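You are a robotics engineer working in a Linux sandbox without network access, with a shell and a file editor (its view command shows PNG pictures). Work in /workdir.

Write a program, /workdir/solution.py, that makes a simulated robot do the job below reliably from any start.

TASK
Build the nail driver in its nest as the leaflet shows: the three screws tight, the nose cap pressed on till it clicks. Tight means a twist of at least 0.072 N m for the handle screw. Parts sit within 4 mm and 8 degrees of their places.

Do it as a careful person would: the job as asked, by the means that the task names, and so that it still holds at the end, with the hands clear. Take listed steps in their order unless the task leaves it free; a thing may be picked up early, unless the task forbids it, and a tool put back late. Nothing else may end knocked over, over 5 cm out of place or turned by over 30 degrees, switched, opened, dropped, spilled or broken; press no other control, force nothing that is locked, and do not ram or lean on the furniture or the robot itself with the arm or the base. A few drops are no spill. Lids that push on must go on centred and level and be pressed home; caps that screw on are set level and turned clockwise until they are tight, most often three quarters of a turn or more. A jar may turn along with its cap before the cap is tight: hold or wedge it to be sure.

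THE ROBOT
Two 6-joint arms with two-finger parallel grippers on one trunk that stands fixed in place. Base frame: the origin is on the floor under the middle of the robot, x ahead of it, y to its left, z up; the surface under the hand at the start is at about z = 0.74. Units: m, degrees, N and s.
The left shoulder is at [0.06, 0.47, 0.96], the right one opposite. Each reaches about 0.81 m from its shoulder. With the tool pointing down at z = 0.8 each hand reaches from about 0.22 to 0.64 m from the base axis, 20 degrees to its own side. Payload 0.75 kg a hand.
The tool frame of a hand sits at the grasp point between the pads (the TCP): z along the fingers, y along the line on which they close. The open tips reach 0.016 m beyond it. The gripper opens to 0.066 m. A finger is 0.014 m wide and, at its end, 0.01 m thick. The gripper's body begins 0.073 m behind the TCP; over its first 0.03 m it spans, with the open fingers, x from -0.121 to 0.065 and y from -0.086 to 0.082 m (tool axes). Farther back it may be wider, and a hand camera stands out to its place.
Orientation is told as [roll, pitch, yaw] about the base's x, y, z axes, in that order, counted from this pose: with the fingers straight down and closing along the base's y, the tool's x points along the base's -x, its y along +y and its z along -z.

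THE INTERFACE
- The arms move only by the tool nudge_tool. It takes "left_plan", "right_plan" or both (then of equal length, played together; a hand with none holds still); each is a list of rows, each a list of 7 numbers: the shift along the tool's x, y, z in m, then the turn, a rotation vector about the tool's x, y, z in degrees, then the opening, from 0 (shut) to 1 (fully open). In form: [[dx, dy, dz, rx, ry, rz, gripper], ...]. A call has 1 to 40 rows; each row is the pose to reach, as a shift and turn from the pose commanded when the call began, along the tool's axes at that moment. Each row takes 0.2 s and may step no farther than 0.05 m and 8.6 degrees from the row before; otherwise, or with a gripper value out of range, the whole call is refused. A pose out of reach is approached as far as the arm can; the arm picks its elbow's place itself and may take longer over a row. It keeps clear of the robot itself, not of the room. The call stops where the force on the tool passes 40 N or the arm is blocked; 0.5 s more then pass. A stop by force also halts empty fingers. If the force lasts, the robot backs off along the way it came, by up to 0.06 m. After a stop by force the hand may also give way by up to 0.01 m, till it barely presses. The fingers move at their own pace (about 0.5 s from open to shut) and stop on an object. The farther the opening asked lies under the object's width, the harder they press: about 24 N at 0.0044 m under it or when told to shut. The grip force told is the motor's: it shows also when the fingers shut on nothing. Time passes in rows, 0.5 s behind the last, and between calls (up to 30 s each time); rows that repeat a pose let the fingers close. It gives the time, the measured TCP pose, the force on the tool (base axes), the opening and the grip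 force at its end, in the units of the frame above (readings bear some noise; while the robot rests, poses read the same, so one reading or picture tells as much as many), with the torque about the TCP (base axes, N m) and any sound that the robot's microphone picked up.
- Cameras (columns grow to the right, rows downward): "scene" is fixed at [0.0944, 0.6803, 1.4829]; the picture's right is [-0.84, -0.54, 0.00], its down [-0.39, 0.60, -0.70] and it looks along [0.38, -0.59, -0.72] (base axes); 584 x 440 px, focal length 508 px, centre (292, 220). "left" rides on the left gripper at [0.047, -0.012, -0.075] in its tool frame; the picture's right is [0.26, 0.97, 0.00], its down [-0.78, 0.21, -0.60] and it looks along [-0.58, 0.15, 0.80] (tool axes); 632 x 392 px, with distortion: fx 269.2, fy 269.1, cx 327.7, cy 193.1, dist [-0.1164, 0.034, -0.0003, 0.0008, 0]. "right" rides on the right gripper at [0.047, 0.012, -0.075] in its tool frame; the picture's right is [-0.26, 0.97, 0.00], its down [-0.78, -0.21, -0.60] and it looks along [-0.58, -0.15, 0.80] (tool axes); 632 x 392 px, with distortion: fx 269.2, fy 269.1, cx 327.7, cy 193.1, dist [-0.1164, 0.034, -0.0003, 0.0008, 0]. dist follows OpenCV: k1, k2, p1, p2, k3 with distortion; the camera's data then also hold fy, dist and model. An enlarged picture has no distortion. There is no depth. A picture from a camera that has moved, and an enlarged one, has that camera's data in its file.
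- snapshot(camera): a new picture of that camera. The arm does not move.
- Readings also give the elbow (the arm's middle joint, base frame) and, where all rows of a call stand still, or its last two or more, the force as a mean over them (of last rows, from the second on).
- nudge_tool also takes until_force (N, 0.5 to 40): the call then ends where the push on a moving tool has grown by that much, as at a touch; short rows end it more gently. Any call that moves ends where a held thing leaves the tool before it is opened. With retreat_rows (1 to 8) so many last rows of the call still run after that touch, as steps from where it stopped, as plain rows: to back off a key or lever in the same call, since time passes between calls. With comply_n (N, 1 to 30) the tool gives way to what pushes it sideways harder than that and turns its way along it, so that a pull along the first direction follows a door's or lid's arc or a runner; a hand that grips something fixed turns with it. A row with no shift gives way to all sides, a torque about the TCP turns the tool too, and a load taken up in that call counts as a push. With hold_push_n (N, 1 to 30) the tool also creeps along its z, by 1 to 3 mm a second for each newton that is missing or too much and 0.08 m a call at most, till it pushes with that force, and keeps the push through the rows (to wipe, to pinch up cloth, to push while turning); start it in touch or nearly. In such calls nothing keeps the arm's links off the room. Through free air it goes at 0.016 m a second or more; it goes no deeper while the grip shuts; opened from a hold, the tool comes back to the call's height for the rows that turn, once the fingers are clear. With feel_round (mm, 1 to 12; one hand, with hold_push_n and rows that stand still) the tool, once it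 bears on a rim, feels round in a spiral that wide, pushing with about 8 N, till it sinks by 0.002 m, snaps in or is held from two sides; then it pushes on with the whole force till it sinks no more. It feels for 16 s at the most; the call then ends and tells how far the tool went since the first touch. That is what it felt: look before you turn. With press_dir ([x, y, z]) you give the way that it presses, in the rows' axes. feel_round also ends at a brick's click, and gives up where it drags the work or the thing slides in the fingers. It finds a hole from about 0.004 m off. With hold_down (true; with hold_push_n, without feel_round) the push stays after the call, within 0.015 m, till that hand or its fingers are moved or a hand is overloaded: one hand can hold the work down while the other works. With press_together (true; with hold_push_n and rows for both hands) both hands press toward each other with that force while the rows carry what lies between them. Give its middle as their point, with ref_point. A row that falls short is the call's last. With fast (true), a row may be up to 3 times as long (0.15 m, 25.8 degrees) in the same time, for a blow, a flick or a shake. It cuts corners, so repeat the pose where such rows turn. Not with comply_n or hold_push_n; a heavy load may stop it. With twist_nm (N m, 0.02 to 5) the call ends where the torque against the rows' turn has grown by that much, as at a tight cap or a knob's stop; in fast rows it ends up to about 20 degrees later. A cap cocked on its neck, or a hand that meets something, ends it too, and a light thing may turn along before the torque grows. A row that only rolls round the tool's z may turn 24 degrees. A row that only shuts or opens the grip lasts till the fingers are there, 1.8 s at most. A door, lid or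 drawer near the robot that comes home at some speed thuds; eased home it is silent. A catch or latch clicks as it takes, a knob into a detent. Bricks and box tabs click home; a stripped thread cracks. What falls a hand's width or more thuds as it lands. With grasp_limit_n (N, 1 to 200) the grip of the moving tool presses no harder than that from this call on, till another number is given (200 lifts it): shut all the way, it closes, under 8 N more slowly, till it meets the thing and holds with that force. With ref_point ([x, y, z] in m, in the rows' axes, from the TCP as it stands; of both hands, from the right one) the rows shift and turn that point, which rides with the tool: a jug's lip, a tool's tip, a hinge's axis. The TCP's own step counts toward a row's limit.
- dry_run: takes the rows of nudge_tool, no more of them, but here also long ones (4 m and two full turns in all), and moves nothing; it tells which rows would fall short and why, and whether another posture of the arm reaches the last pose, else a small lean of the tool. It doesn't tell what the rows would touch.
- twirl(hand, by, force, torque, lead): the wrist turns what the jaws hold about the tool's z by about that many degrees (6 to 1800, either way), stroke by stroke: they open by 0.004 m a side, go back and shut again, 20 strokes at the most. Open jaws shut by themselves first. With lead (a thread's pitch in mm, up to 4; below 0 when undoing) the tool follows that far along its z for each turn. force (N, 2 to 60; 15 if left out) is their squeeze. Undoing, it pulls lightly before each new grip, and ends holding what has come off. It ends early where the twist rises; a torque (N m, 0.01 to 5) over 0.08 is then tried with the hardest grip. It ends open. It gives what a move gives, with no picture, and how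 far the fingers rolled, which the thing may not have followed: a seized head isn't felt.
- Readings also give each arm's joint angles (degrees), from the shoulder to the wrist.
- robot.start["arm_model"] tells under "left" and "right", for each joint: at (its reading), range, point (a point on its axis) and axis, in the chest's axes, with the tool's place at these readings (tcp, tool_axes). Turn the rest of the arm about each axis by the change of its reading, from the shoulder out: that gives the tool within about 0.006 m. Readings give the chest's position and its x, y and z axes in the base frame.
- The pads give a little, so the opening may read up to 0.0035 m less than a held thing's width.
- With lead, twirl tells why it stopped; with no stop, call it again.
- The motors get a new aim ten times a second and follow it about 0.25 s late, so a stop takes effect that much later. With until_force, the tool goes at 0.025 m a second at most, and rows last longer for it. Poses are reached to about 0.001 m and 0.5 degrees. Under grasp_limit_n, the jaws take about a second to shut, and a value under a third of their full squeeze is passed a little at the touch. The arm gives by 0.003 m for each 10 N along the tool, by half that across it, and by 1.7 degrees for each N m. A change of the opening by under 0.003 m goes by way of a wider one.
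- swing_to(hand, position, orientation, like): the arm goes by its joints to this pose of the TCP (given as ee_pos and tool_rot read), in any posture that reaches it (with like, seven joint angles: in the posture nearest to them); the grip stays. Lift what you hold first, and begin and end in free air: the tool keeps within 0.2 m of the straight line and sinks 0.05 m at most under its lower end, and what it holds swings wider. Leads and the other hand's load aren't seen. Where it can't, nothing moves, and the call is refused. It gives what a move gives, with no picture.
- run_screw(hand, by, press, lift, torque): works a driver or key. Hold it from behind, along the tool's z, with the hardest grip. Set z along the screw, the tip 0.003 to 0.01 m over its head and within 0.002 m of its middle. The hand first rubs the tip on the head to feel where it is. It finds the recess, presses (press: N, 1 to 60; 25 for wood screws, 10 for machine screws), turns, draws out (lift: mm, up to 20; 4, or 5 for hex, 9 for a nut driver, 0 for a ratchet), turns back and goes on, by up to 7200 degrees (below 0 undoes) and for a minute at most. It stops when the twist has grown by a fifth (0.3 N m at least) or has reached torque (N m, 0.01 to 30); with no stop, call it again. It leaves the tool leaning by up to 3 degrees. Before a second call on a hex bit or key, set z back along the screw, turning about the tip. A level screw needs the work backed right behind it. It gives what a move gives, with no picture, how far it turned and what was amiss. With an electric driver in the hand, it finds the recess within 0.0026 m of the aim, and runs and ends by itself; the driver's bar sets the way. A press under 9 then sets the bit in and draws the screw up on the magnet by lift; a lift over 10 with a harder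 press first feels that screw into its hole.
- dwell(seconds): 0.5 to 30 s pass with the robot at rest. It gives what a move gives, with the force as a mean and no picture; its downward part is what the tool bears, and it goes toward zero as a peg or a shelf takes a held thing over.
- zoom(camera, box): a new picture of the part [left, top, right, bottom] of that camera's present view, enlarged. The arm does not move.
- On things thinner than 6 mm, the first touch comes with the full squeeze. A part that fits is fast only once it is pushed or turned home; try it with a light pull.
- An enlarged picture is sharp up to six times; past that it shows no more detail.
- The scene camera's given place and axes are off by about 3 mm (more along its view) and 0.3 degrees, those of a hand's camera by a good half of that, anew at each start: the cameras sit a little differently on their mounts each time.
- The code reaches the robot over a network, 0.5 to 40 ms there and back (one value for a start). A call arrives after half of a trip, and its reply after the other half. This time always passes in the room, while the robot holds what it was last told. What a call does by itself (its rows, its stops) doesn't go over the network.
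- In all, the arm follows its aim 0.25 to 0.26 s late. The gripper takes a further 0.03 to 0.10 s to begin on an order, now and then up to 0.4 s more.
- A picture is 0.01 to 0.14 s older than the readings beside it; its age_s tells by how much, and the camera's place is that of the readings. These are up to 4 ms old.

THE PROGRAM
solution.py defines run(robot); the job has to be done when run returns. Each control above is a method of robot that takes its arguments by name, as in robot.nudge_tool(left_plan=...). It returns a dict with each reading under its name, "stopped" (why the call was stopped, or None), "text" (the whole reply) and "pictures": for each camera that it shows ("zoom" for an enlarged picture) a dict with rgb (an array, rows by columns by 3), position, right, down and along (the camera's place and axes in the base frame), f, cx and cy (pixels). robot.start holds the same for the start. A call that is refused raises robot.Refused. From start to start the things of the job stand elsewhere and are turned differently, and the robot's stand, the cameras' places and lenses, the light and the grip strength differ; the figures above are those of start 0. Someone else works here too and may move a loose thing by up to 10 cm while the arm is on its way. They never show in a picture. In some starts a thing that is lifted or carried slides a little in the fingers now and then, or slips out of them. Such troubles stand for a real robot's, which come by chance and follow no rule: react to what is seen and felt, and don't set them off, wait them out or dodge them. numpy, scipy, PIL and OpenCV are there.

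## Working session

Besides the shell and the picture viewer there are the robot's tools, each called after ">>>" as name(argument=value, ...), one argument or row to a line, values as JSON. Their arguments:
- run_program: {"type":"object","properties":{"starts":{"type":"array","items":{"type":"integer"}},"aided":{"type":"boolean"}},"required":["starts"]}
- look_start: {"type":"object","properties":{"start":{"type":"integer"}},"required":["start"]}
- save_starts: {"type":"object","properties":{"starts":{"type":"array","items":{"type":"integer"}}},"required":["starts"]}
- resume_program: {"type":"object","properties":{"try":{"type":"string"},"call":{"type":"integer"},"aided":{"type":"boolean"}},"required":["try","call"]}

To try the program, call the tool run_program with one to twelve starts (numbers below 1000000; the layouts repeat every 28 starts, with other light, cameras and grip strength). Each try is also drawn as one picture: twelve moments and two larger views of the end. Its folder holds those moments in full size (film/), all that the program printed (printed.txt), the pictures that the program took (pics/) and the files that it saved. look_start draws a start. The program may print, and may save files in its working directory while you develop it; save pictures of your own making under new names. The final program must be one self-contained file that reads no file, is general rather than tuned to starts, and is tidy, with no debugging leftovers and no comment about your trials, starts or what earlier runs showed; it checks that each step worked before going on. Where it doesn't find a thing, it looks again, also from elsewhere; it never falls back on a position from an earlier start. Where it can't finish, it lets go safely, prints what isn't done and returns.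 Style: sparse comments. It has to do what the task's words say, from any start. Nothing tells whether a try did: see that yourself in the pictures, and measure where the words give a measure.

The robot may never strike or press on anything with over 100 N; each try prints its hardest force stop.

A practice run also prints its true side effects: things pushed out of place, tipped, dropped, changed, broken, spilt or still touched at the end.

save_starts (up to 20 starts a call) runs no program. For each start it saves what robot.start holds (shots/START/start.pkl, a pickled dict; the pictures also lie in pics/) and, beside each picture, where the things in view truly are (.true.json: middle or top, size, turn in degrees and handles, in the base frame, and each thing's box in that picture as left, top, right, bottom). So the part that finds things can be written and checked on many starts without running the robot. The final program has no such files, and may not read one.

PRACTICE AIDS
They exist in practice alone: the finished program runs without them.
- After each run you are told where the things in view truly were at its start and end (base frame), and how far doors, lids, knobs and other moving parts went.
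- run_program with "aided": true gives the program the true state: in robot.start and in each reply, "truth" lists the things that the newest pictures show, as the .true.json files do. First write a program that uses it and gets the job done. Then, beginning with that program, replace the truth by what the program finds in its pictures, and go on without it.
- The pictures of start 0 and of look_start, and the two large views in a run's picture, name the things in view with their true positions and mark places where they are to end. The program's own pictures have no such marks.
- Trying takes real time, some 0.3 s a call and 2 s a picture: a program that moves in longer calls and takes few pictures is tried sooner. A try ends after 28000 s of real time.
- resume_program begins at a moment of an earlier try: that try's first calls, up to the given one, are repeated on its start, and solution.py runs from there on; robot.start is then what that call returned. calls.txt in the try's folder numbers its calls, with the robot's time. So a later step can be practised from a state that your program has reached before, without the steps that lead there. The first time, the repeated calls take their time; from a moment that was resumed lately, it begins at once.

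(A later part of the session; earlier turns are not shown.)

>>> run_program(
  starts=[2023,2024,2025,2026,2027,2028,2029,2030,2031,2033,2044,2060],
  aided=false,
)

```text
start 2023: the program ran to its end; ended at 1571 s after 817 calls; force stops 0; side effects: none; picture: runs/049_start2023/film.png
truly, at the start (base frame, m): pegged handle half middle [0.401, 0.24, 0.751], turned -156.0 degrees; collared nail tube middle [0.618, -0.177, 0.762], turned -6.0 degrees; brass ram middle [0.564, -0.13, 0.757], turned -6.0 degrees; ram spring middle [0.556, -0.204, 0.757], turned -6.0 degrees; nylon buffer middle [0.55, -0.258, 0.759], turned -6.0 degrees; release button middle [0.562, 0.044, 0.747], turned 49.0 degrees; button spring middle [0.545, -0.303, 0.752], turned -6.0 degrees; drilled handle half middle [0.621, 0.314, 0.749], turned 91.0 degrees; handle screw middle [0.423, -0.055, 0.76], turned -118.0 degrees; handle screw middle [0.311, -0.09, 0.754], turned -157.0 degrees; handle screw middle [0.383, -0.156, 0.76], turned 18.0 degrees; chrome nose cap middle [0.606, -0.301, 0.759], turned -6.0 degrees; electric cross screwdriver middle [0.508, -0.457, 0.899], turned -65.0 degrees; screw stand middle [0.362, -0.335, 0.751], turned -90.0 degrees; way bar (green end pushed in: it drives in; red: o middle [0.504, -0.459, 0.848], slid to 0.005 (shut -0.005, open 0.005); cross screwdriver middle [0.59, -0.419, 0.837], turned -65.0 degrees
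truly, at the end (base frame, m): pegged handle half middle [0.419, -0.06, 0.757], turned -90.0 degrees; collared nail tube middle [0.461, -0.177, 0.763], turned 176.0 degrees; release button middle [0.421, -0.027, 0.763], turned -90.0 degrees; drilled handle half middle [0.419, -0.06, 0.771], turned -90.0 degrees; handle screw middle [0.368, -0.01, 0.769], turned 3.0 degrees; handle screw middle [0.433, -0.117, 0.769], turned -148.0 degrees; chrome nose cap middle [0.46, -0.24, 0.762], turned 175.0 degrees; electric cross screwdriver middle [0.513, -0.454, 0.899], turned -64.0 degrees; way bar (green end pushed in: it drives in; red: o middle [0.507, -0.457, 0.849], slid to 0.005 (shut -0.005, open 0.005); rusty striker middle [0.442, 0.53, 0.792], turned -90.0 degrees; striker stand middle [0.442, 0.53, 0.76], turned -90.0 degrees; cross screwdriver middle [0.591, -0.419, 0.837], turned -65.0 degrees; electric cross screwdriver shaft middle [0.511, -0.456, 0.795], turned to -11417.2 degrees (shut 0.0, open 360.0); pillar spacer middle [0.372, -0.63, 0.755], turned -90.0 degrees; screw stand middle [0.362, -0.335, 0.751], turned -90.0 degrees; pillar spacer middle [0.372, -0.695, 0.755], turned -90.0 degrees
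truly, parts that move: way bar (green end pushed in: it drives in; red: o slides from -5 (shut) to 5 (open) mm: 5 at the start, 5 to 5 on the way, 5 at the end; electric cross screwdriver shaft turns from 0 (shut) to 360 (open) degrees: -0 at the start, -0 to -0 on the way, -0 at the end; electric cross screwdriver shaft turns from 0 (shut) to 360 (open) degrees: 0 at the start, 0 to 0 on the way, 0 at the end; electric cross screwdriver shaft turns from 0 (shut) to 360 (open) degrees: 0 at the start, 0 to 0 on the way, 0 at the end; electric cross screwdriver shaft turns from 0 (shut) to 360 (open) degrees: 0 at the start, 0 to 0 on the way, 0 at the end; electric cross screwdriver shaft turns from 0 (shut) to 360 (open) degrees: 0 at the start, 0 to 0 on the way, 0 at the end; electric cross screwdriver shaft turns from 0 (shut) to 360 (open) degrees: 0 at the start, 0 to 0 on the way, 0 at the end; electric cross screwdriver shaft turns from 0 (shut) to 360 (open) degrees: 0 at the start, 0 to 0 on the way, 0 at the end
The nail driver is built.

start 2024: the program ran to its end; ended at 159 s after 72 calls; force stops 5, the hardest at 40 N; side effects: none; picture: runs/049_start2024/film.png
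truly, at the start (base frame, m): pegged handle half middle [0.407, 0.386, 0.751], turned -132.0 degrees; collared nail tube middle [0.552, -0.038, 0.762], turned -9.0 degrees; brass ram middle [0.5, 0.011, 0.757], turned -9.0 degrees; ram spring middle [0.489, -0.062, 0.757], turned -9.0 degrees; nylon buffer middle [0.48, -0.116, 0.759], turned -9.0 degrees; release button middle [0.61, 0.126, 0.747], turned 68.0 degrees; button spring middle [0.473, -0.161, 0.752], turned -9.0 degrees; drilled handle half middle [0.353, 0.18, 0.749], turned -34.0 degrees; handle screw middle [0.399, -0.187, 0.754], turned 170.0 degrees; handle screw middle [0.265, -0.04, 0.754], turned 0.0 degrees; handle screw middle [0.356, -0.013, 0.76], turned -164.0 degrees; chrome nose cap middle [0.533, -0.161, 0.759], turned -9.0 degrees; electric cross screwdriver middle [0.441, -0.34, 0.899], turned -83.0 degrees; screw stand middle [0.312, -0.235, 0.751], turned -90.0 degrees; cross screwdriver middle [0.531, -0.33, 0.837], turned -83.0 degrees; works board middle [0.519, -0.071, 0.749], turned -99.0 degrees
truly, at the end (base frame, m): pegged handle half middle [0.407, 0.386, 0.751], turned -132.0 degrees; collared nail tube middle [0.552, -0.038, 0.762], turned -9.0 degrees; brass ram middle [0.5, 0.011, 0.757], turned -9.0 degrees; ram spring middle [0.489, -0.062, 0.757], turned -9.0 degrees; nylon buffer middle [0.48, -0.116, 0.759], turned -9.0 degrees; release button middle [0.61, 0.126, 0.747], turned 68.0 degrees; button spring middle [0.473, -0.161, 0.752], turned -9.0 degrees; drilled handle half middle [0.353, 0.18, 0.749], turned -34.0 degrees; handle screw middle [0.399, -0.187, 0.754], turned 170.0 degrees; handle screw middle [0.265, -0.04, 0.754], turned 0.0 degrees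; handle screw middle [0.356, -0.013, 0.76], turned -164.0 degrees; electric cross screwdriver middle [0.441, -0.34, 0.899], turned -83.0 degrees; rusty striker middle [0.392, 0.63, 0.792], turned -90.0 degrees; pillar spacer middle [0.322, -0.53, 0.755], turned -90.0 degrees; yellow die spring middle [0.392, -0.524, 0.758], turned -90.0 degrees; pillar spacer middle [0.322, -0.595, 0.755], turned -90.0 degrees
truly, parts that move: way bar (green end pushed in: it drives in; red: o slides from -5 (shut) to 5 (open) mm: 5 at the start, 5 to 5 on the way, 5 at the end
Stopped: the right arm is blocked
Not done: the pegged half is not in its place
Not done: the tube is not in its place
Not done: the buffer is not in its place
Not done: the ram is not in its place
Not done: the ram spring is not in its place
Not done: the button spring is not in its place
Not done: the button is not in its place
Not done: the drilled half is not in its place
Not done: the screw is not in its place
Not done: the screw is not in its place
Not done: the screw is not in its place
Not done: the cap is not in its place
Not done: a screw is not tight
Not done: a screw is not tight
Not done: a screw is not tight
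Not done: the cap has not clicked

start 2025: the program ran to its end; ended at 2058 s after 1270 calls; force stops 1, the hardest at 40 N; side effects: none; picture: runs/049_start2025/film.png
truly, at the start (base frame, m): pegged handle half middle [0.343, 0.156, 0.751], turned -78.0 degrees; collared nail tube middle [0.544, -0.182, 0.762], turned 10.0 degrees; brass ram middle [0.479, -0.152, 0.757], turned 10.0 degrees; ram spring middle [0.492, -0.225, 0.757], turned 10.0 degrees; nylon buffer middle [0.501, -0.28, 0.759], turned 10.0 degrees; release button middle [0.47, -0.049, 0.747], turned 22.0 degrees; button spring middle [0.509, -0.324, 0.752], turned 10.0 degrees; drilled handle half middle [0.534, 0.144, 0.749], turned 7.0 degrees; handle screw middle [0.368, -0.084, 0.76], turned -137.0 degrees; handle screw middle [0.321, -0.026, 0.76], turned -68.0 degrees; handle screw middle [0.341, -0.147, 0.76], turned 163.0 degrees; chrome nose cap middle [0.566, -0.305, 0.759], turned 10.0 degrees; electric cross screwdriver middle [0.435, -0.412, 0.899], turned -104.0 degrees; way bar (green end pushed in: it drives in; red: o middle [0.431, -0.411, 0.848], slid to 0.005 (shut -0.005, open 0.005); cross screwdriver middle [0.523, -0.433, 0.837], turned -104.0 degrees; electric cross screwdriver shaft middle [0.436, -0.412, 0.795], turned to -0.0 degrees (shut 0.0, open 360.0)
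truly, at the end (base frame, m): pegged handle half middle [0.369, -0.06, 0.757], turned -90.0 degrees; collared nail tube middle [0.412, -0.178, 0.763], turned 3.0 degrees; brass ram middle [0.411, -0.081, 0.763], turned 0.0 degrees; ram spring middle [0.411, -0.036, 0.762], turned 0.0 degrees; nylon buffer middle [0.411, -0.011, 0.762], turned -180.0 degrees; release button middle [0.371, -0.026, 0.763], turned -90.0 degrees; button spring middle [0.371, -0.006, 0.762], turned 180.0 degrees; drilled handle half middle [0.369, -0.06, 0.771], turned -90.0 degrees; handle screw middle [0.384, -0.117, 0.769], turned -62.0 degrees; handle screw middle [0.405, 0.006, 0.769], turned 164.0 degrees; handle screw middle [0.317, -0.01, 0.769], turned -4.0 degrees; chrome nose cap middle [0.412, -0.24, 0.762], turned 3.0 degrees; electric cross screwdriver middle [0.437, -0.416, 0.899], turned -105.0 degrees; way bar (green end pushed in: it drives in; red: o middle [0.432, -0.413, 0.849], slid to 0.005 (shut -0.005, open 0.005); cross screwdriver middle [0.523, -0.433, 0.837], turned -103.0 degrees; rusty striker middle [0.392, 0.53, 0.792], turned -90.0 degrees
truly, parts that move: way bar (green end pushed in: it drives in; red: o slides from -5 (shut) to 5 (open) mm: 5 at the start, 5 to 5 on the way, 5 at the end; electric cross screwdriver shaft turns from 0 (shut) to 360 (open) degrees: -0 at the start, -0 to -0 on the way, -0 at the end; electric cross screwdriver shaft turns from 0 (shut) to 360 (open) degrees: -0 at the start, -0 to -0 on the way, -0 at the end; electric cross screwdriver shaft turns from 0 (shut) to 360 (open) degrees: -0 at the start, -0 to -0 on the way, -0 at the end; electric cross screwdriver shaft turns from 0 (shut) to 360 (open) degrees: -0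 at the start, -0 to -0 on the way, -0 at the end; electric cross screwdriver shaft turns from 0 (shut) to 360 (open) degrees: -0 at the start, -0 to -0 on the way, -0 at the end; electric cross screwdriver shaft turns from 0 (shut) to 360 (open) degrees: -0 at the start, -0 to -0 on the way, -0 at the end; electric cross screwdriver shaft turns from 0 (shut) to 360 (open) degrees: -0 at the start, -0 to -0 on the way, -0 at the end
The nail driver is built.

start 2026: the program ran to its end; ended at 1725 s after 850 calls; force stops 0; side effects: none; picture: runs/049_start2026/film.png
truly, at the start (base frame, m): pegged handle half middle [0.343, 0.246, 0.751], turned 91.0 degrees; collared nail tube middle [0.561, -0.105, 0.762], turned 11.0 degrees; brass ram middle [0.496, -0.075, 0.757], turned 11.0 degrees; ram spring middle [0.509, -0.148, 0.757], turned 11.0 degrees; nylon buffer middle [0.519, -0.203, 0.759], turned 11.0 degrees; release button middle [0.4, -0.22, 0.747], turned -89.0 degrees; button spring middle [0.527, -0.247, 0.752], turned 11.0 degrees; drilled handle half middle [0.519, 0.258, 0.749], turned 151.0 degrees; handle screw middle [0.395, -0.018, 0.76], turned 47.0 degrees; handle screw middle [0.38, -0.104, 0.76], turned 155.0 degrees; handle screw middle [0.373, -0.073, 0.76], turned -55.0 degrees; chrome nose cap middle [0.585, -0.227, 0.759], turned 11.0 degrees; electric cross screwdriver middle [0.429, -0.356, 0.899], turned -92.0 degrees; cross screwdriver middle [0.519, -0.359, 0.837], turned -92.0 degrees; screw stand middle [0.312, -0.285, 0.751], turned -90.0 degrees; works board middle [0.541, -0.147, 0.749], turned -79.0 degrees
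truly, at the end (base frame, m): pegged handle half middle [0.369, -0.01, 0.757], turned -90.0 degrees; collared nail tube middle [0.413, -0.127, 0.763], turned 178.0 degrees; release button middle [0.372, 0.024, 0.763], turned -90.0 degrees; drilled handle half middle [0.369, -0.01, 0.771], turned -90.0 degrees; handle screw middle [0.405, 0.056, 0.769], turned 30.0 degrees; handle screw middle [0.317, 0.04, 0.769], turned 158.0 degrees; handle screw middle [0.384, -0.067, 0.769], turned -24.0 degrees; chrome nose cap middle [0.413, -0.19, 0.762], turned 174.0 degrees; electric cross screwdriver middle [0.43, -0.357, 0.899], turned -92.0 degrees; way bar (green end pushed in: it drives in; red: o middle [0.425, -0.356, 0.848], slid to 0.005 (shut -0.005, open 0.005); rusty striker middle [0.392, 0.58, 0.792], turned -90.0 degrees; cross screwdriver middle [0.521, -0.358, 0.837], turned -92.0 degrees; pillar spacer middle [0.322, -0.58, 0.755], turned -90.0 degrees; yellow die spring middle [0.392, -0.574, 0.758], turned -90.0 degrees; striker stand middle [0.392, 0.58, 0.76], turned -90.0 degrees; pillar spacer middle [0.322, -0.645, 0.755], turned -90.0 degrees
truly, parts that move: way bar (green end pushed in: it drives in; red: o slides from -5 (shut) to 5 (open) mm: 5 at the start, 5 to 5 on the way, 5 at the end; electric cross screwdriver shaft turns from 0 (shut) to 360 (open) degrees: -0 at the start, -0 to -0 on the way, -0 at the end; electric cross screwdriver shaft turns from 0 (shut) to 360 (open) degrees: -0 at the start, -0 to -0 on the way, -0 at the end; electric cross screwdriver shaft turns from 0 (shut) to 360 (open) degrees: -0 at the start, -0 to -0 on the way, -0 at the end; electric cross screwdriver shaft turns from 0 (shut) to 360 (open) degrees: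 -0 at the start, -0 to -0 on the way, -0 at the end; electric cross screwdriver shaft turns from 0 (shut) to 360 (open) degrees: -0 at the start, -0 to -0 on the way, -0 at the end; electric cross screwdriver shaft turns from 0 (shut) to 360 (open) degrees: -0 at the start, -0 to -0 on the way, -0 at the end; electric cross screwdriver shaft turns from 0 (shut) to 360 (open) degrees: -0 at the start, -0 to -0 on the way, -0 at the end
The nail driver is built.

start 2027: the program ran to its end; ended at 1856 s after 961 calls; force stops 0; side effects: none; picture: runs/049_start2027/film.png
truly, at the start (base frame, m): pegged handle half middle [0.368, 0.058, 0.751], turned 8.0 degrees; collared nail tube middle [0.563, -0.238, 0.762], turned 0.0 degrees; brass ram middle [0.504, -0.197, 0.757], turned 0.0 degrees; ram spring middle [0.504, -0.271, 0.757], turned 0.0 degrees; nylon buffer middle [0.504, -0.326, 0.759], turned 0.0 degrees; release button middle [0.542, -0.11, 0.747], turned -146.0 degrees; button spring middle [0.504, -0.371, 0.752], turned 0.0 degrees; drilled handle half middle [0.727, 0.127, 0.749], turned 7.0 degrees; handle screw middle [0.415, -0.095, 0.76], turned -40.0 degrees; handle screw middle [0.261, -0.031, 0.754], turned 42.0 degrees; handle screw middle [0.371, -0.271, 0.754], turned -123.0 degrees; chrome nose cap middle [0.564, -0.362, 0.759], turned 0.0 degrees; electric cross screwdriver middle [0.443, -0.454, 0.899], turned -88.0 degrees; way bar (green end pushed in: it drives in; red: o middle [0.439, -0.454, 0.848], slid to 0.005 (shut -0.005, open 0.005); cross screwdriver middle [0.533, -0.45, 0.837], turned -88.0 degrees; screw stand middle [0.312, -0.385, 0.751], turned -90.0 degrees
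truly, at the end (base frame, m): pegged handle half middle [0.369, -0.11, 0.757], turned -90.0 degrees; collared nail tube middle [0.412, -0.227, 0.763], turned 3.0 degrees; release button middle [0.372, -0.077, 0.763], turned -90.0 degrees; drilled handle half middle [0.369, -0.11, 0.771], turned -90.0 degrees; handle screw middle [0.406, -0.044, 0.769], turned -123.0 degrees; handle screw middle [0.384, -0.167, 0.769], turned 71.0 degrees; chrome nose cap middle [0.412, -0.289, 0.762], turned 176.0 degrees; electric cross screwdriver middle [0.442, -0.457, 0.899], turned -88.0 degrees; cross screwdriver middle [0.533, -0.45, 0.837], turned -88.0 degrees; rusty striker middle [0.392, 0.48, 0.792], turned -90.0 degrees; striker stand middle [0.392, 0.48, 0.76], turned -90.0 degrees; screw stand middle [0.312, -0.385, 0.751], turned -90.0 degrees; screwdriver block middle [0.49, -0.452, 0.775], turned -88.0 degrees; pillar spacer middle [0.322, -0.68, 0.755], turned -90.0 degrees; yellow die spring middle [0.392, -0.674, 0.758], turned -90.0 degrees; pillar spacer middle [0.322, -0.745, 0.755], turned -90.0 degrees
truly, parts that move: way bar (green end pushed in: it drives in; red: o slides from -5 (shut) to 5 (open) mm: 5 at the start, 5 to 5 on the way, 5 at the end; electric cross screwdriver shaft turns from 0 (shut) to 360 (open) degrees: -0 at the start, -0 to -0 on the way, -0 at the end; electric cross screwdriver shaft turns from 0 (shut) to 360 (open) degrees: 0.1 at the start, 0.1 to 0.1 on the way, 0.1 at the end; electric cross screwdriver shaft turns from 0 (shut) to 360 (open) degrees: 0.1 at the start, 0.1 to 0.1 on the way, 0.1 at the end; electric cross screwdriver shaft turns from 0 (shut) to 360 (open) degrees: 0.1 at the start, 0.1 to 0.1 on the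 way, 0.1 at the end; electric cross screwdriver shaft turns from 0 (shut) to 360 (open) degrees: 0.1 at the start, 0.1 to 0.1 on the way, 0.1 at the end; electric cross screwdriver shaft turns from 0 (shut) to 360 (open) degrees: 0.1 at the start, 0.1 to 0.1 on the way, 0.1 at the end; electric cross screwdriver shaft turns from 0 (shut) to 360 (open) degrees: 0.1 at the start, 0.1 to 0.1 on the way, 0.1 at the end
The nail driver is built.

start 2028: the program ran to its end; ended at 1542 s after 819 calls; force stops 0; side effects: none; picture: runs/049_start2028/film.png
truly, at the start (base frame, m): pegged handle half middle [0.383, 0.215, 0.751], turned 6.0 degrees; collared nail tube middle [0.548, -0.056, 0.762], turned 1.0 degrees; brass ram middle [0.489, -0.016, 0.757], turned 1.0 degrees; ram spring middle [0.49, -0.091, 0.757], turned 1.0 degrees; nylon buffer middle [0.491, -0.146, 0.759], turned 1.0 degrees; release button middle [0.349, 0.352, 0.747], turned -27.0 degrees; button spring middle [0.492, -0.191, 0.752], turned 1.0 degrees; drilled handle half middle [0.593, 0.247, 0.749], turned -5.0 degrees; handle screw middle [0.314, -0.117, 0.754], turned -119.0 degrees; handle screw middle [0.373, -0.16, 0.754], turned 79.0 degrees; handle screw middle [0.426, -0.205, 0.754], turned 27.0 degrees; chrome nose cap middle [0.552, -0.181, 0.759], turned 1.0 degrees; electric cross screwdriver middle [0.393, -0.326, 0.899], turned -99.0 degrees; way bar (green end pushed in: it drives in; red: o middle [0.388, -0.325, 0.848], slid to 0.005 (shut -0.005, open 0.005); cross screwdriver middle [0.481, -0.34, 0.837], turned -99.0 degrees; electric cross screwdriver shaft middle [0.393, -0.326, 0.795], turned to -0.0 degrees (shut 0.0, open 360.0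)
truly, at the end (base frame, m): pegged handle half middle [0.369, 0.04, 0.757], turned -90.0 degrees; collared nail tube middle [0.412, -0.077, 0.763], turned 178.0 degrees; nylon buffer middle [0.412, 0.09, 0.763], turned 0.0 degrees; release button middle [0.373, 0.074, 0.763], turned -90.0 degrees; button spring middle [0.372, 0.094, 0.763], turned 177.0 degrees; drilled handle half middle [0.369, 0.04, 0.771], turned -90.0 degrees; handle screw middle [0.406, 0.106, 0.769], turned -58.0 degrees; handle screw middle [0.384, -0.017, 0.769], turned -35.0 degrees; chrome nose cap middle [0.412, -0.14, 0.762], turned 4.0 degrees; electric cross screwdriver middle [0.392, -0.328, 0.899], turned -99.0 degrees; way bar (green end pushed in: it drives in; red: o middle [0.388, -0.326, 0.848], slid to 0.005 (shut -0.005, open 0.005); cross screwdriver middle [0.482, -0.34, 0.837], turned -99.0 degrees; pillar spacer middle [0.322, -0.53, 0.755], turned -90.0 degrees; rusty striker middle [0.392, 0.63, 0.792], turned -90.0 degrees; yellow die spring middle [0.392, -0.524, 0.758], turned -90.0 degrees; pillar spacer middle [0.322, -0.595, 0.755], turned -90.0 degrees
truly, parts that move: way bar (green end pushed in: it drives in; red: o slides from -5 (shut) to 5 (open) mm: 5 at the start, 5 to 5 on the way, 5 at the end; electric cross screwdriver shaft turns from 0 (shut) to 360 (open) degrees: -0 at the start, -0 to 0.2 on the way, 0.2 at the end; electric cross screwdriver shaft turns from 0 (shut) to 360 (open) degrees: 0.2 at the start, 0.2 to 0.2 on the way, 0.2 at the end; electric cross screwdriver shaft turns from 0 (shut) to 360 (open) degrees: 0.2 at the start, 0.2 to 0.2 on the way, 0.2 at the end; electric cross screwdriver shaft turns from 0 (shut) to 360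 (open) degrees: 0.2 at the start, 0.2 to 0.2 on the way, 0.2 at the end; electric cross screwdriver shaft turns from 0 (shut) to 360 (open) degrees: 0.2 at the start, 0.2 to 0.2 on the way, 0.2 at the end; electric cross screwdriver shaft turns from 0 (shut) to 360 (open) degrees: 0.2 at the start, 0.2 to 0.2 on the way, 0.2 at the end; electric cross screwdriver shaft turns from 0 (shut) to 360 (open) degrees: 0.2 at the start, 0.2 to 0.2 on the way, 0.2 at the end
The nail driver is built.

start 2029: the program ran to its end; ended at 1714 s after 857 calls; force stops 0; side effects: none; picture: runs/049_start2029/film.png
truly, at the start (base frame, m): pegged handle half middle [0.404, 0.193, 0.751], turned 106.0 degrees; collared nail tube middle [0.587, -0.182, 0.762], turned -20.0 degrees; brass ram middle [0.546, -0.124, 0.757], turned -20.0 degrees; ram spring middle [0.521, -0.193, 0.757], turned -20.0 degrees; nylon buffer middle [0.501, -0.245, 0.759], turned -20.0 degrees; release button middle [0.645, 0.276, 0.747], turned -175.0 degrees; button spring middle [0.486, -0.287, 0.752], turned -20.0 degrees; drilled handle half middle [0.596, 0.146, 0.749], turned -94.0 degrees; handle screw middle [0.394, 0.031, 0.76], turned -12.0 degrees; handle screw middle [0.43, -0.263, 0.754], turned 75.0 degrees; handle screw middle [0.402, -0.163, 0.754], turned 162.0 degrees; chrome nose cap middle [0.545, -0.3, 0.759], turned -20.0 degrees; electric cross screwdriver middle [0.408, -0.417, 0.899], turned -92.0 degrees; way bar (green end pushed in: it drives in; red: o middle [0.404, -0.417, 0.848], slid to 0.005 (shut -0.005, open 0.005); cross screwdriver middle [0.498, -0.421, 0.837], turned -92.0 degrees; screw stand middle [0.362, -0.285, 0.751],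 turned -90.0 degrees
truly, at the end (base frame, m): pegged handle half middle [0.419, -0.01, 0.757], turned -90.0 degrees; collared nail tube middle [0.461, -0.127, 0.763], turned 177.0 degrees; release button middle [0.421, 0.024, 0.763], turned -91.0 degrees; button spring middle [0.421, 0.044, 0.762], turned -1.0 degrees; drilled handle half middle [0.419, -0.01, 0.771], turned -90.0 degrees; handle screw middle [0.456, 0.056, 0.769], turned -81.0 degrees; handle screw middle [0.433, -0.067, 0.769], turned -118.0 degrees; handle screw middle [0.368, 0.04, 0.769], turned 126.0 degrees; chrome nose cap middle [0.46, -0.19, 0.762], turned 156.0 degrees; electric cross screwdriver middle [0.407, -0.42, 0.899], turned -92.0 degrees; way bar (green end pushed in: it drives in; red: o middle [0.404, -0.419, 0.848], slid to 0.005 (shut -0.005, open 0.005); cross screwdriver middle [0.499, -0.421, 0.837], turned -92.0 degrees; rusty striker middle [0.442, 0.58, 0.792], turned -90.0 degrees; pillar spacer middle [0.372, -0.58, 0.755], turned -90.0 degrees; screwdriver block middle [0.455, -0.419, 0.775], turned -92.0 degrees; striker stand middle [0.442, 0.58, 0.76], turned -90.0 degrees
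truly, parts that move: way bar (green end pushed in: it drives in; red: o slides from -5 (shut) to 5 (open) mm: 5 at the start, 5 to 5 on the way, 5 at the end; electric cross screwdriver shaft turns from 0 (shut) to 360 (open) degrees: -0 at the start, -0 to -0 on the way, -0 at the end; electric cross screwdriver shaft turns from 0 (shut) to 360 (open) degrees: -0 at the start, -0 to -0 on the way, -0 at the end; electric cross screwdriver shaft turns from 0 (shut) to 360 (open) degrees: -0 at the start, -0 to -0 on the way, -0 at the end; electric cross screwdriver shaft turns from 0 (shut) to 360 (open) degrees: -0 at the start, -0 to -0 on the way, -0 at the end; electric cross screwdriver shaft turns from 0 (shut) to 360 (open) degrees: -0 at the start, -0 to -0 on the way, -0 at the end; electric cross screwdriver shaft turns from 0 (shut) to 360 (open) degrees: -0 at the start, -0 to -0 on the way, -0 at the end; electric cross screwdriver shaft turns from 0 (shut) to 360 (open) degrees: -0 at the start, -0 to -0 on the way, -0 at the end
The nail driver is built.

start 2030: the program ran to its end; ended at 1393 s after 718 calls; force stops 0; side effects: none; picture: runs/049_start2030/film.png
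truly, at the start (base frame, m): pegged handle half middle [0.355, 0.141, 0.751], turned -96.0 degrees; collared nail tube middle [0.567, -0.172, 0.762], turned 6.0 degrees; brass ram middle [0.504, -0.138, 0.757], turned 6.0 degrees; ram spring middle [0.512, -0.212, 0.757], turned 6.0 degrees; nylon buffer middle [0.518, -0.266, 0.759], turned 6.0 degrees; release button middle [0.437, 0.265, 0.747], turned 95.0 degrees; button spring middle [0.522, -0.311, 0.752], turned 6.0 degrees; drilled handle half middle [0.541, 0.108, 0.749], turned -68.0 degrees; handle screw middle [0.38, -0.254, 0.754], turned -77.0 degrees; handle screw middle [0.385, -0.011, 0.76], turned 4.0 degrees; chrome nose cap middle [0.581, -0.296, 0.759], turned 6.0 degrees; electric cross screwdriver middle [0.472, -0.447, 0.899], turned -83.0 degrees; cross screwdriver middle [0.561, -0.436, 0.837], turned -83.0 degrees; way bar (green end pushed in: it drives in; red: o middle [0.468, -0.447, 0.848], slid to 0.005 (shut -0.005, open 0.005); screwdriver block middle [0.518, -0.441, 0.775], turned -83.0 degrees; works board middle [0.544, -0.212, 0.749], turned -84.0 degrees
truly, at the end (base frame, m): pegged handle half middle [0.37, -0.06, 0.757], turned -90.0 degrees; collared nail tube middle [0.413, -0.177, 0.763], turned 3.0 degrees; release button middle [0.372, -0.027, 0.763], turned -90.0 degrees; drilled handle half middle [0.37, -0.06, 0.771], turned -90.0 degrees; handle screw middle [0.384, -0.117, 0.769], turned -49.0 degrees; handle screw middle [0.318, -0.01, 0.769], turned -38.0 degrees; handle screw middle [0.406, 0.006, 0.769], turned 83.0 degrees; chrome nose cap middle [0.414, -0.24, 0.762], turned 11.0 degrees; electric cross screwdriver middle [0.471, -0.447, 0.899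], turned -83.0 degrees; way bar (green end pushed in: it drives in; red: o middle [0.467, -0.448, 0.848], slid to 0.005 (shut -0.005, open 0.005); rusty striker middle [0.392, 0.53, 0.792], turned -90.0 degrees; cross screwdriver middle [0.561, -0.436, 0.837], turned -83.0 degrees; striker stand middle [0.392, 0.53, 0.76], turned -90.0 degrees; pillar spacer middle [0.322, -0.63, 0.755], turned -90.0 degrees; yellow die spring middle [0.392, -0.624, 0.758], turned -90.0 degrees; screw stand middle [0.312, -0.335, 0.751], turned -90.0 degrees
truly, parts that move: way bar (green end pushed in: it drives in; red: o slides from -5 (shut) to 5 (open) mm: 5 at the start, 5 to 5 on the way, 5 at the end; electric cross screwdriver shaft turns from 0 (shut) to 360 (open) degrees: -0 at the start, -0 to -0 on the way, -0 at the end; electric cross screwdriver shaft turns from 0 (shut) to 360 (open) degrees: -0 at the start, -0 to -0 on the way, -0 at the end; electric cross screwdriver shaft turns from 0 (shut) to 360 (open) degrees: -0 at the start, -0 to -0 on the way, -0 at the end; electric cross screwdriver shaft turns from 0 (shut) to 360 (open) degrees: -0 at the start, -0 to -0 on the way, -0 at the end; electric cross screwdriver shaft turns from 0 (shut) to 360 (open) degrees: -0 at the start, -0 to -0 on the way, -0 at the end; electric cross screwdriver shaft turns from 0 (shut) to 360 (open) degrees: -753.5 at the start, -753.5 to -753.5 on the way, -753.5 at the end; electric cross screwdriver shaft turns from 0 (shut) to 360 (open) degrees: -1276.8 at the start, -1276.8 to -1276.8 on the way, -1276.8 at the end
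The nail driver is built.

start 2031: the program ran to its end; ended at 1458 s after 716 calls; force stops 0; side effects: none; picture: runs/049_start2031/film.png
truly, at the start (base frame, m): pegged handle half middle [0.423, 0.319, 0.751], turned -87.0 degrees; collared nail tube middle [0.599, -0.035, 0.762], turned -21.0 degrees; brass ram middle [0.559, 0.025, 0.757], turned -22.0 degrees; ram spring middle [0.532, -0.045, 0.757], turned -22.0 degrees; nylon buffer middle [0.511, -0.096, 0.759], turned -22.0 degrees; release button middle [0.585, 0.162, 0.747], turned -23.0 degrees; button spring middle [0.495, -0.138, 0.752], turned -22.0 degrees; drilled handle half middle [0.602, 0.312, 0.749], turned 1.0 degrees; handle screw middle [0.362, -0.067, 0.754], turned -51.0 degrees; handle screw middle [0.387, 0.219, 0.754], turned 100.0 degrees; handle screw middle [0.727, -0.21, 0.754], turned 65.0 degrees; chrome nose cap middle [0.554, -0.151, 0.759], turned -21.0 degrees; screw stand middle [0.362, -0.185, 0.751], turned -90.0 degrees; electric cross screwdriver middle [0.52, -0.314, 0.899], turned -58.0 degrees; way bar (green end pushed in: it drives in; red: o middle [0.516, -0.317, 0.848], slid to 0.005 (shut -0.005, open 0.005); cross screwdriver middle [0.597, -0.267, 0.837], turned -58.0 degrees
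truly, at the end (base frame, m): pegged handle half middle [0.42, 0.09, 0.757], turned -90.0 degrees; collared nail tube middle [0.462, -0.027, 0.763], turned 177.0 degrees; ram spring middle [0.463, 0.113, 0.762], turned 1.0 degrees; nylon buffer middle [0.463, 0.139, 0.762], turned 0.0 degrees; release button middle [0.422, 0.123, 0.763], turned -89.0 degrees; button spring middle [0.423, 0.144, 0.763], turned 0.0 degrees; drilled handle half middle [0.42, 0.09, 0.771], turned -90.0 degrees; handle screw middle [0.368, 0.14, 0.769], turned -72.0 degrees; chrome nose cap middle [0.462, -0.089, 0.762], turned 167.0 degrees; electric cross screwdriver middle [0.505, -0.325, 0.899], turned -56.0 degrees; pillar spacer middle [0.372, -0.48, 0.755], turned -90.0 degrees; pillar spacer middle [0.372, -0.545, 0.755], turned -90.0 degrees; way bar (green end pushed in: it drives in; red: o middle [0.5, -0.329, 0.849], slid to 0.005 (shut -0.005, open 0.005); yellow die spring middle [0.442, -0.474, 0.758], turned -90.0 degrees; yellow die spring middle [0.442, -0.539, 0.758], turned -90.0 degrees; rusty striker middle [0.442, 0.68, 0.792], turned -90.0 degrees
truly, parts that move: way bar (green end pushed in: it drives in; red: o slides from -5 (shut) to 5 (open) mm: 5 at the start, 5 to 5 on the way, 5 at the end; electric cross screwdriver shaft turns from 0 (shut) to 360 (open) degrees: -0 at the start, -0 to -0 on the way, -0 at the end; electric cross screwdriver shaft turns from 0 (shut) to 360 (open) degrees: -0 at the start, -0 to -0 on the way, -0 at the end; electric cross screwdriver shaft turns from 0 (shut) to 360 (open) degrees: -0 at the start, -0 to -0 on the way, -0 at the end; electric cross screwdriver shaft turns from 0 (shut) to 360 (open) degrees: -0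 at the start, -0 to -0 on the way, -0 at the end; electric cross screwdriver shaft turns from 0 (shut) to 360 (open) degrees: -0 at the start, -0 to -0 on the way, -0 at the end; electric cross screwdriver shaft turns from 0 (shut) to 360 (open) degrees: -0 at the start, -0 to -0 on the way, -0 at the end; electric cross screwdriver shaft turns from 0 (shut) to 360 (open) degrees: -0 at the start, -0 to -0 on the way, -0 at the end
The nail driver is built.

start 2033: the program ran to its end; ended at 1822 s after 904 calls; force stops 0; side effects: none; picture: runs/049_start2033/film.png
truly, at the start (base frame, m): pegged handle half middle [0.399, 0.355, 0.751], turned -172.0 degrees; collared nail tube middle [0.607, -0.111, 0.762], turned 8.0 degrees; brass ram middle [0.543, -0.078, 0.757], turned 8.0 degrees; ram spring middle [0.554, -0.152, 0.757], turned 8.0 degrees; nylon buffer middle [0.561, -0.207, 0.759], turned 8.0 degrees; release button middle [0.423, 0.193, 0.747], turned 12.0 degrees; button spring middle [0.567, -0.251, 0.752], turned 8.0 degrees; drilled handle half middle [0.523, 0.175, 0.749], turned 84.0 degrees; handle screw middle [0.486, -0.234, 0.754], turned -40.0 degrees; handle screw middle [0.465, 0.041, 0.76], turned 100.0 degrees; handle screw middle [0.491, -0.163, 0.754], turned 66.0 degrees; chrome nose cap middle [0.625, -0.234, 0.759], turned 8.0 degrees; electric cross screwdriver middle [0.514, -0.361, 0.899], turned -94.0 degrees; screw stand middle [0.362, -0.285, 0.751], turned -90.0 degrees; works board middle [0.585, -0.152, 0.749], turned -82.0 degrees; cross screwdriver middle [0.604, -0.368, 0.837], turned -94.0 degrees
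truly, at the end (base frame, m): pegged handle half middle [0.42, -0.01, 0.757], turned -90.0 degrees; collared nail tube middle [0.463, -0.127, 0.763], turned 178.0 degrees; brass ram middle [0.462, -0.029, 0.763], turned -180.0 degrees; ram spring middle [0.461, 0.015, 0.762], turned 0.0 degrees; release button middle [0.421, 0.024, 0.763], turned -90.0 degrees; drilled handle half middle [0.42, -0.01, 0.771], turned -90.0 degrees; handle screw middle [0.434, -0.067, 0.769], turned -50.0 degrees; handle screw middle [0.368, 0.04, 0.769], turned 153.0 degrees; chrome nose cap middle [0.464, -0.189, 0.762], turned 179.0 degrees; electric cross screwdriver middle [0.513, -0.36, 0.899], turned -95.0 degrees; rusty striker middle [0.442, 0.58, 0.792], turned -90.0 degrees; pillar spacer middle [0.372, -0.58, 0.755], turned -90.0 degrees; yellow die spring middle [0.442, -0.574, 0.758], turned -90.0 degrees; striker stand middle [0.442, 0.58, 0.76], turned -90.0 degrees; pillar spacer middle [0.372, -0.645, 0.755], turned -90.0 degrees; cross screwdriver middle [0.604, -0.368, 0.837], turned -94.0 degrees
truly, parts that move: way bar (green end pushed in: it drives in; red: o slides from -5 (shut) to 5 (open) mm: 5 at the start, 5 to 5 on the way, 5 at the end; electric cross screwdriver shaft turns from 0 (shut) to 360 (open) degrees: -0 at the start, -0 to -0 on the way, -0 at the end; electric cross screwdriver shaft turns from 0 (shut) to 360 (open) degrees: -0 at the start, -0 to -0 on the way, -0 at the end; electric cross screwdriver shaft turns from 0 (shut) to 360 (open) degrees: -0 at the start, -0 to -0 on the way, -0 at the end; electric cross screwdriver shaft turns from 0 (shut) to 360 (open) degrees: -0 at the start, -0 to -0 on the way, -0 at the end; electric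 cross screwdriver shaft turns from 0 (shut) to 360 (open) degrees: -0 at the start, -0 to -0 on the way, -0 at the end; electric cross screwdriver shaft turns from 0 (shut) to 360 (open) degrees: -0 at the start, -0 to -0 on the way, -0 at the end; electric cross screwdriver shaft turns from 0 (shut) to 360 (open) degrees: -0 at the start, -0 to -0 on the way, -0 at the end
The nail driver is built.

start 2044: the program ran to its end; ended at 1611 s after 821 calls; force stops 0; side effects: none; picture: runs/049_start2044/film.png
truly, at the start (base frame, m): pegged handle half middle [0.316, 0.263, 0.751], turned -130.0 degrees; collared nail tube middle [0.56, -0.085, 0.762], turned -8.0 degrees; brass ram middle [0.507, -0.036, 0.757], turned -8.0 degrees; ram spring middle [0.497, -0.11, 0.757], turned -8.0 degrees; nylon buffer middle [0.489, -0.165, 0.759], turned -8.0 degrees; release button middle [0.537, 0.087, 0.747], turned 162.0 degrees; button spring middle [0.483, -0.209, 0.752], turned -8.0 degrees; drilled handle half middle [0.528, 0.281, 0.749], turned -180.0 degrees; handle screw middle [0.321, 0.12, 0.76], turned -27.0 degrees; handle screw middle [0.284, 0.105, 0.754], turned -112.0 degrees; handle screw middle [0.372, -0.152, 0.754], turned -112.0 degrees; chrome nose cap middle [0.543, -0.209, 0.759], turned -8.0 degrees; electric cross screwdriver middle [0.44, -0.35, 0.899], turned -94.0 degrees; way bar (green end pushed in: it drives in; red: o middle [0.436, -0.349, 0.848], slid to 0.005 (shut -0.005, open 0.005); screw stand middle [0.312, -0.235, 0.751], turned -90.0 degrees; cross screwdriver middle [0.53, -0.355, 0.837], turned -94.0 degrees
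truly, at the end (base frame, m): pegged handle half middle [0.369, 0.04, 0.757], turned -90.0 degrees; collared nail tube middle [0.412, -0.077, 0.763], turned 177.0 degrees; nylon buffer middle [0.411, 0.09, 0.763], turned -180.0 degrees; release button middle [0.371, 0.073, 0.763], turned -90.0 degrees; button spring middle [0.371, 0.094, 0.762], turned 0.0 degrees; drilled handle half middle [0.369, 0.041, 0.771], turned -90.0 degrees; handle screw middle [0.318, 0.09, 0.769], turned 5.0 degrees; handle screw middle [0.406, 0.106, 0.769], turned -115.0 degrees; handle screw middle [0.384, -0.017, 0.769], turned 55.0 degrees; chrome nose cap middle [0.412, -0.14, 0.762], turned 11.0 degrees; electric cross screwdriver middle [0.443, -0.35, 0.899], turned -95.0 degrees; way bar (green end pushed in: it drives in; red: o middle [0.438, -0.349, 0.849], slid to 0.005 (shut -0.005, open 0.005); rusty striker middle [0.392, 0.63, 0.792], turned -90.0 degrees; pillar spacer middle [0.322, -0.53, 0.755], turned -90.0 degrees; yellow die spring middle [0.392, -0.524, 0.758], turned -90.0 degrees; pillar spacer middle [0.322, -0.595, 0.755], turned -90.0 degrees
truly, parts that move: way bar (green end pushed in: it drives in; red: o slides from -5 (shut) to 5 (open) mm: 5 at the start, 5 to 5 on the way, 5 at the end; electric cross screwdriver shaft turns from 0 (shut) to 360 (open) degrees: -0 at the start, -0 to -0 on the way, -0 at the end; electric cross screwdriver shaft turns from 0 (shut) to 360 (open) degrees: -0.2 at the start, -0.2 to -0.2 on the way, -0.2 at the end; electric cross screwdriver shaft turns from 0 (shut) to 360 (open) degrees: -0.2 at the start, -0.2 to -0.2 on the way, -0.2 at the end; electric cross screwdriver shaft turns from 0 (shut) to 360 (open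) degrees: -0.2 at the start, -0.2 to -0.2 on the way, -0.2 at the end; electric cross screwdriver shaft turns from 0 (shut) to 360 (open) degrees: -0.2 at the start, -0.2 to -0.2 on the way, -0.2 at the end; electric cross screwdriver shaft turns from 0 (shut) to 360 (open) degrees: -0.2 at the start, -0.2 to -0.2 on the way, -0.2 at the end; electric cross screwdriver shaft turns from 0 (shut) to 360 (open) degrees: -0.2 at the start, -0.2 to -0.2 on the way, -0.2 at the end
The nail driver is built.

start 2060: the program ran to its end; ended at 1514 s after 795 calls; force stops 0; side effects: none; picture: runs/049_start2060/film.png
truly, at the start (base frame, m): pegged handle half middle [0.326, 0.268, 0.751], turned -95.0 degrees; collared nail tube middle [0.528, -0.038, 0.762], turned 2.0 degrees; brass ram middle [0.468, 0.001, 0.757], turned 2.0 degrees; ram spring middle [0.471, -0.074, 0.757], turned 2.0 degrees; nylon buffer middle [0.473, -0.129, 0.759], turned 2.0 degrees; release button middle [0.341, -0.069, 0.747], turned -2.0 degrees; button spring middle [0.474, -0.174, 0.752], turned 2.0 degrees; drilled handle half middle [0.565, 0.378, 0.749], turned 78.0 degrees; handle screw middle [0.346, 0.115, 0.76], turned -14.0 degrees; handle screw middle [0.265, -0.085, 0.754], turned 61.0 degrees; handle screw middle [0.413, -0.137, 0.754], turned -158.0 degrees; chrome nose cap middle [0.534, -0.163, 0.759], turned 2.0 degrees; electric cross screwdriver middle [0.427, -0.266, 0.899], turned -91.0 degrees; way bar (green end pushed in: it drives in; red: o middle [0.422, -0.266, 0.848], slid to 0.005 (shut -0.005, open 0.005); screw stand middle [0.277, -0.166, 0.751], turned -95.0 degrees; cross screwdriver middle [0.517, -0.268, 0.837],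 turned -91.0 degrees
truly, at the end (base frame, m): pegged handle half middle [0.319, 0.09, 0.757], turned -90.0 degrees; collared nail tube middle [0.361, -0.028, 0.763], turned 178.0 degrees; nylon buffer middle [0.361, 0.139, 0.762], turned 0.0 degrees; release button middle [0.321, 0.124, 0.763], turned -90.0 degrees; button spring middle [0.321, 0.143, 0.762], turned 179.0 degrees; drilled handle half middle [0.319, 0.09, 0.771], turned -90.0 degrees; handle screw middle [0.268, 0.14, 0.769], turned -110.0 degrees; handle screw middle [0.333, 0.033, 0.769], turned -23.0 degrees; chrome nose cap middle [0.361, -0.09, 0.762], turned 174.0 degrees; electric cross screwdriver middle [0.432, -0.265, 0.899], turned -94.0 degrees; yellow die spring middle [0.342, -0.539, 0.758], turned -90.0 degrees; yellow die spring middle [0.342, -0.474, 0.758], turned -90.0 degrees; pillar spacer middle [0.272, -0.48, 0.755], turned -90.0 degrees; pillar spacer middle [0.272, -0.545, 0.755], turned -90.0 degrees; flanged bush middle [0.412, -0.48, 0.752], turned -90.0 degrees; flanged bush middle [0.412, -0.545, 0.752], turned -90.0 degrees
truly, parts that move: way bar (green end pushed in: it drives in; red: o slides from -5 (shut) to 5 (open) mm: 5 at the start, 5 to 5 on the way, 5 at the end; electric cross screwdriver shaft turns from 0 (shut) to 360 (open) degrees: -0 at the start, -0 to -0 on the way, -0 at the end; electric cross screwdriver shaft turns from 0 (shut) to 360 (open) degrees: -0 at the start, -0 to -0 on the way, -0 at the end; electric cross screwdriver shaft turns from 0 (shut) to 360 (open) degrees: -0 at the start, -0 to -0 on the way, -0 at the end; electric cross screwdriver shaft turns from 0 (shut) to 360 (open) degrees: -0 at the start, -0 to -0 on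 the way, -0 at the end; electric cross screwdriver shaft turns from 0 (shut) to 360 (open) degrees: -0 at the start, -0 to -0 on the way, -0 at the end; electric cross screwdriver shaft turns from 0 (shut) to 360 (open) degrees: -0 at the start, -0 to -0 on the way, -0 at the end; electric cross screwdriver shaft turns from 0 (shut) to 360 (open) degrees: -0 at the start, -0 to -0 on the way, -0 at the end
The nail driver is built.
```

```bash
cd /workdir; tail -32 runs/049_start2024/calls.txt | cut -c1-220; ls runs/049_start2024 runs/049_start2024/film; grep -n "is blocked" -B32 -A8 solution.py | sed -n 1,90p; cat tools/heads.py
```

```text
41 69.9 s nudge_tool
42 69.9 s zoom
43 72.3 s nudge_tool
44 72.3 s zoom
45 93.4 s nudge_tool
46 96.5 s nudge_tool
47 96.6 s zoom
48 106.5 s nudge_tool
49 107.6 s nudge_tool
50 107.7 s zoom
51 113.4 s nudge_tool
52 113.5 s zoom
53 122.5 s nudge_tool
54 122.6 s zoom
55 132.1 s nudge_tool
56 132.1 s zoom
57 134.9 s nudge_tool
58 135.7 s swing_to
59 137.4 s nudge_tool
60 139.4 s nudge_tool
61 140.1 s swing_to
62 141.9 s nudge_tool
63 143.5 s nudge_tool
64 144.2 s swing_to
65 146.0 s nudge_tool
66 147.4 s nudge_tool
67 148.1 s swing_to
68 149.9 s nudge_tool
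69 151.1 s nudge_tool
70 151.9 s swing_to
71 153.6 s nudge_tool
72 159.3 s nudge_tool
runs/049_start2024:
calls.txt
film
film.png
pics
printed.txt
solution.py

runs/049_start2024/film:
00_0s.png
01_13s.png
02_26s.png
03_32s.png
04_46s.png
05_59s.png
06_70s.png
07_106s.png
08_123s.png
09_132s.png
10_147s.png
11_159s.png
999-        return []
1000-
1001-    def way(self, arm, goal):
1002-        """A free path to a pose, if need be by way of another one high up."""
1003-        terrain, start = self.terrain(), arm.pose
1004-        path = self.hop(arm, start, goal, terrain)
1005-        for _ in range(60):
1006-            if path:
1007-                return path
1008-            place = np.array([0.38, -arm.side * 0.3, 1.1]) + self.random.normal(size=3) * (0.05, 0.1, 0.02)
1009-            via = frame(rot(Z * self.random.uniform(-np.pi, np.pi)) @ DOWN, place)
1010-            if arm.reaches(via, 5) and arm.stretch(via) > FOLDED:
1011-                legs = self.hop(arm, start, via, terrain), self.hop(arm, via, goal, terrain)
1012-                path = all(legs) and legs[0] + legs[1]
1013-        raise Blocked('no free way for the %s arm' % arm.name)
1014-
1015-    def travel(self, arm, goal, opening=None):
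1016-        """Takes a hand to a pose; its opening changes only once the fingers are clear."""
1017-        if self.active not in (None, arm):
1018-            self.park(self.active)
1019-        self.active = arm
1020-        if opening is not None and opening != arm.opening:
1021-            terrain = self.terrain()
1022-            lift = terrain.finger_lift(arm.pose, arm.width, terrain.wide)
1023-            if lift > 0:
1024-                arm.go(raised(arm.pose, lift + 12))
1025-            arm.opening = opening
1026-        for _ in range(4):
1027-            arm.follow(self.way(arm, goal))
1028-            if norm(arm.miss(goal)) < 25:
1029-                return
1030-            arm.go(raised(arm.pose, 20))
1031:        raise Blocked('the %s arm is blocked' % arm.name)
1032-
1033-    def park(self, arm):
1034-        self.active = arm
1035-        self.travel(arm, frame(DOWN, (0.3, -arm.side * 0.5, 1.1)))
1036-        self.active = None
1037-
1038-    def outlooks(self, arm, point, distance, count, lean):
1039-        """Hand poses, drawn at random, from which the camera looks at a point."""
# the picture in which each screw was last looked at after driving: the zoom after a long run of presses and a lift
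import glob,os,sys,json
import numpy as np
from PIL import Image, ImageDraw
def after_drive(d):
    calls=[l.split() for l in open(d+'/calls.txt') if l[0].isdigit()]
    zs=[k for k,c in enumerate(calls) if c[3]=='zoom']
    fs=sorted(glob.glob(d+'/pics/*_zoom.png'),key=lambda f:int(os.path.basename(f).split('_')[0]))
    def green(f):
        a=np.array(Image.open(f).convert('RGB').resize((60,40))).astype(int)
        return ((a[...,1]>1.9*a[...,0])&(a[...,1]>1.25*a[...,2])&(a[...,1]>20)).mean()
    out=[]
    for i in range(len(zs)//2,len(zs)-4):
        if zs[i]-zs[i-1]>=6 and max(green(fs[i-1]),green(fs[i-2]))>0.02 and max(green(fs[i]),green(fs[i+1]))>0.02:
            j=next(j for j in range(i+1,len(zs)) if zs[j]-zs[j-1]>1)
            if zs[j]-zs[j-1]<=3: out.append(fs[j])
    return out
if __name__=='__main__':
    rows=[after_drive(d)[-6:] for d in sys.argv[2:]];n=max(map(len,rows));W=140
    o=Image.new('RGB',(W*len(rows),W*n))
    for c,(d,row) in enumerate(zip(sys.argv[2:],rows)):
        for r,f in enumerate(row):
            i=Image.open(f).convert('RGB');w,h=i.size;i=i.crop((w//2-130,h//2-130,w//2+130,h//2+130)).resize((W,W),Image.LANCZOS)
            ImageDraw.Draw(i).text((2,2),d.split('start')[1]+' '+os.path.basename(f).split('_')[0],fill=(255,255,0));o.paste(i,(c*W,r*W))
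    o.save(sys.argv[1])
```

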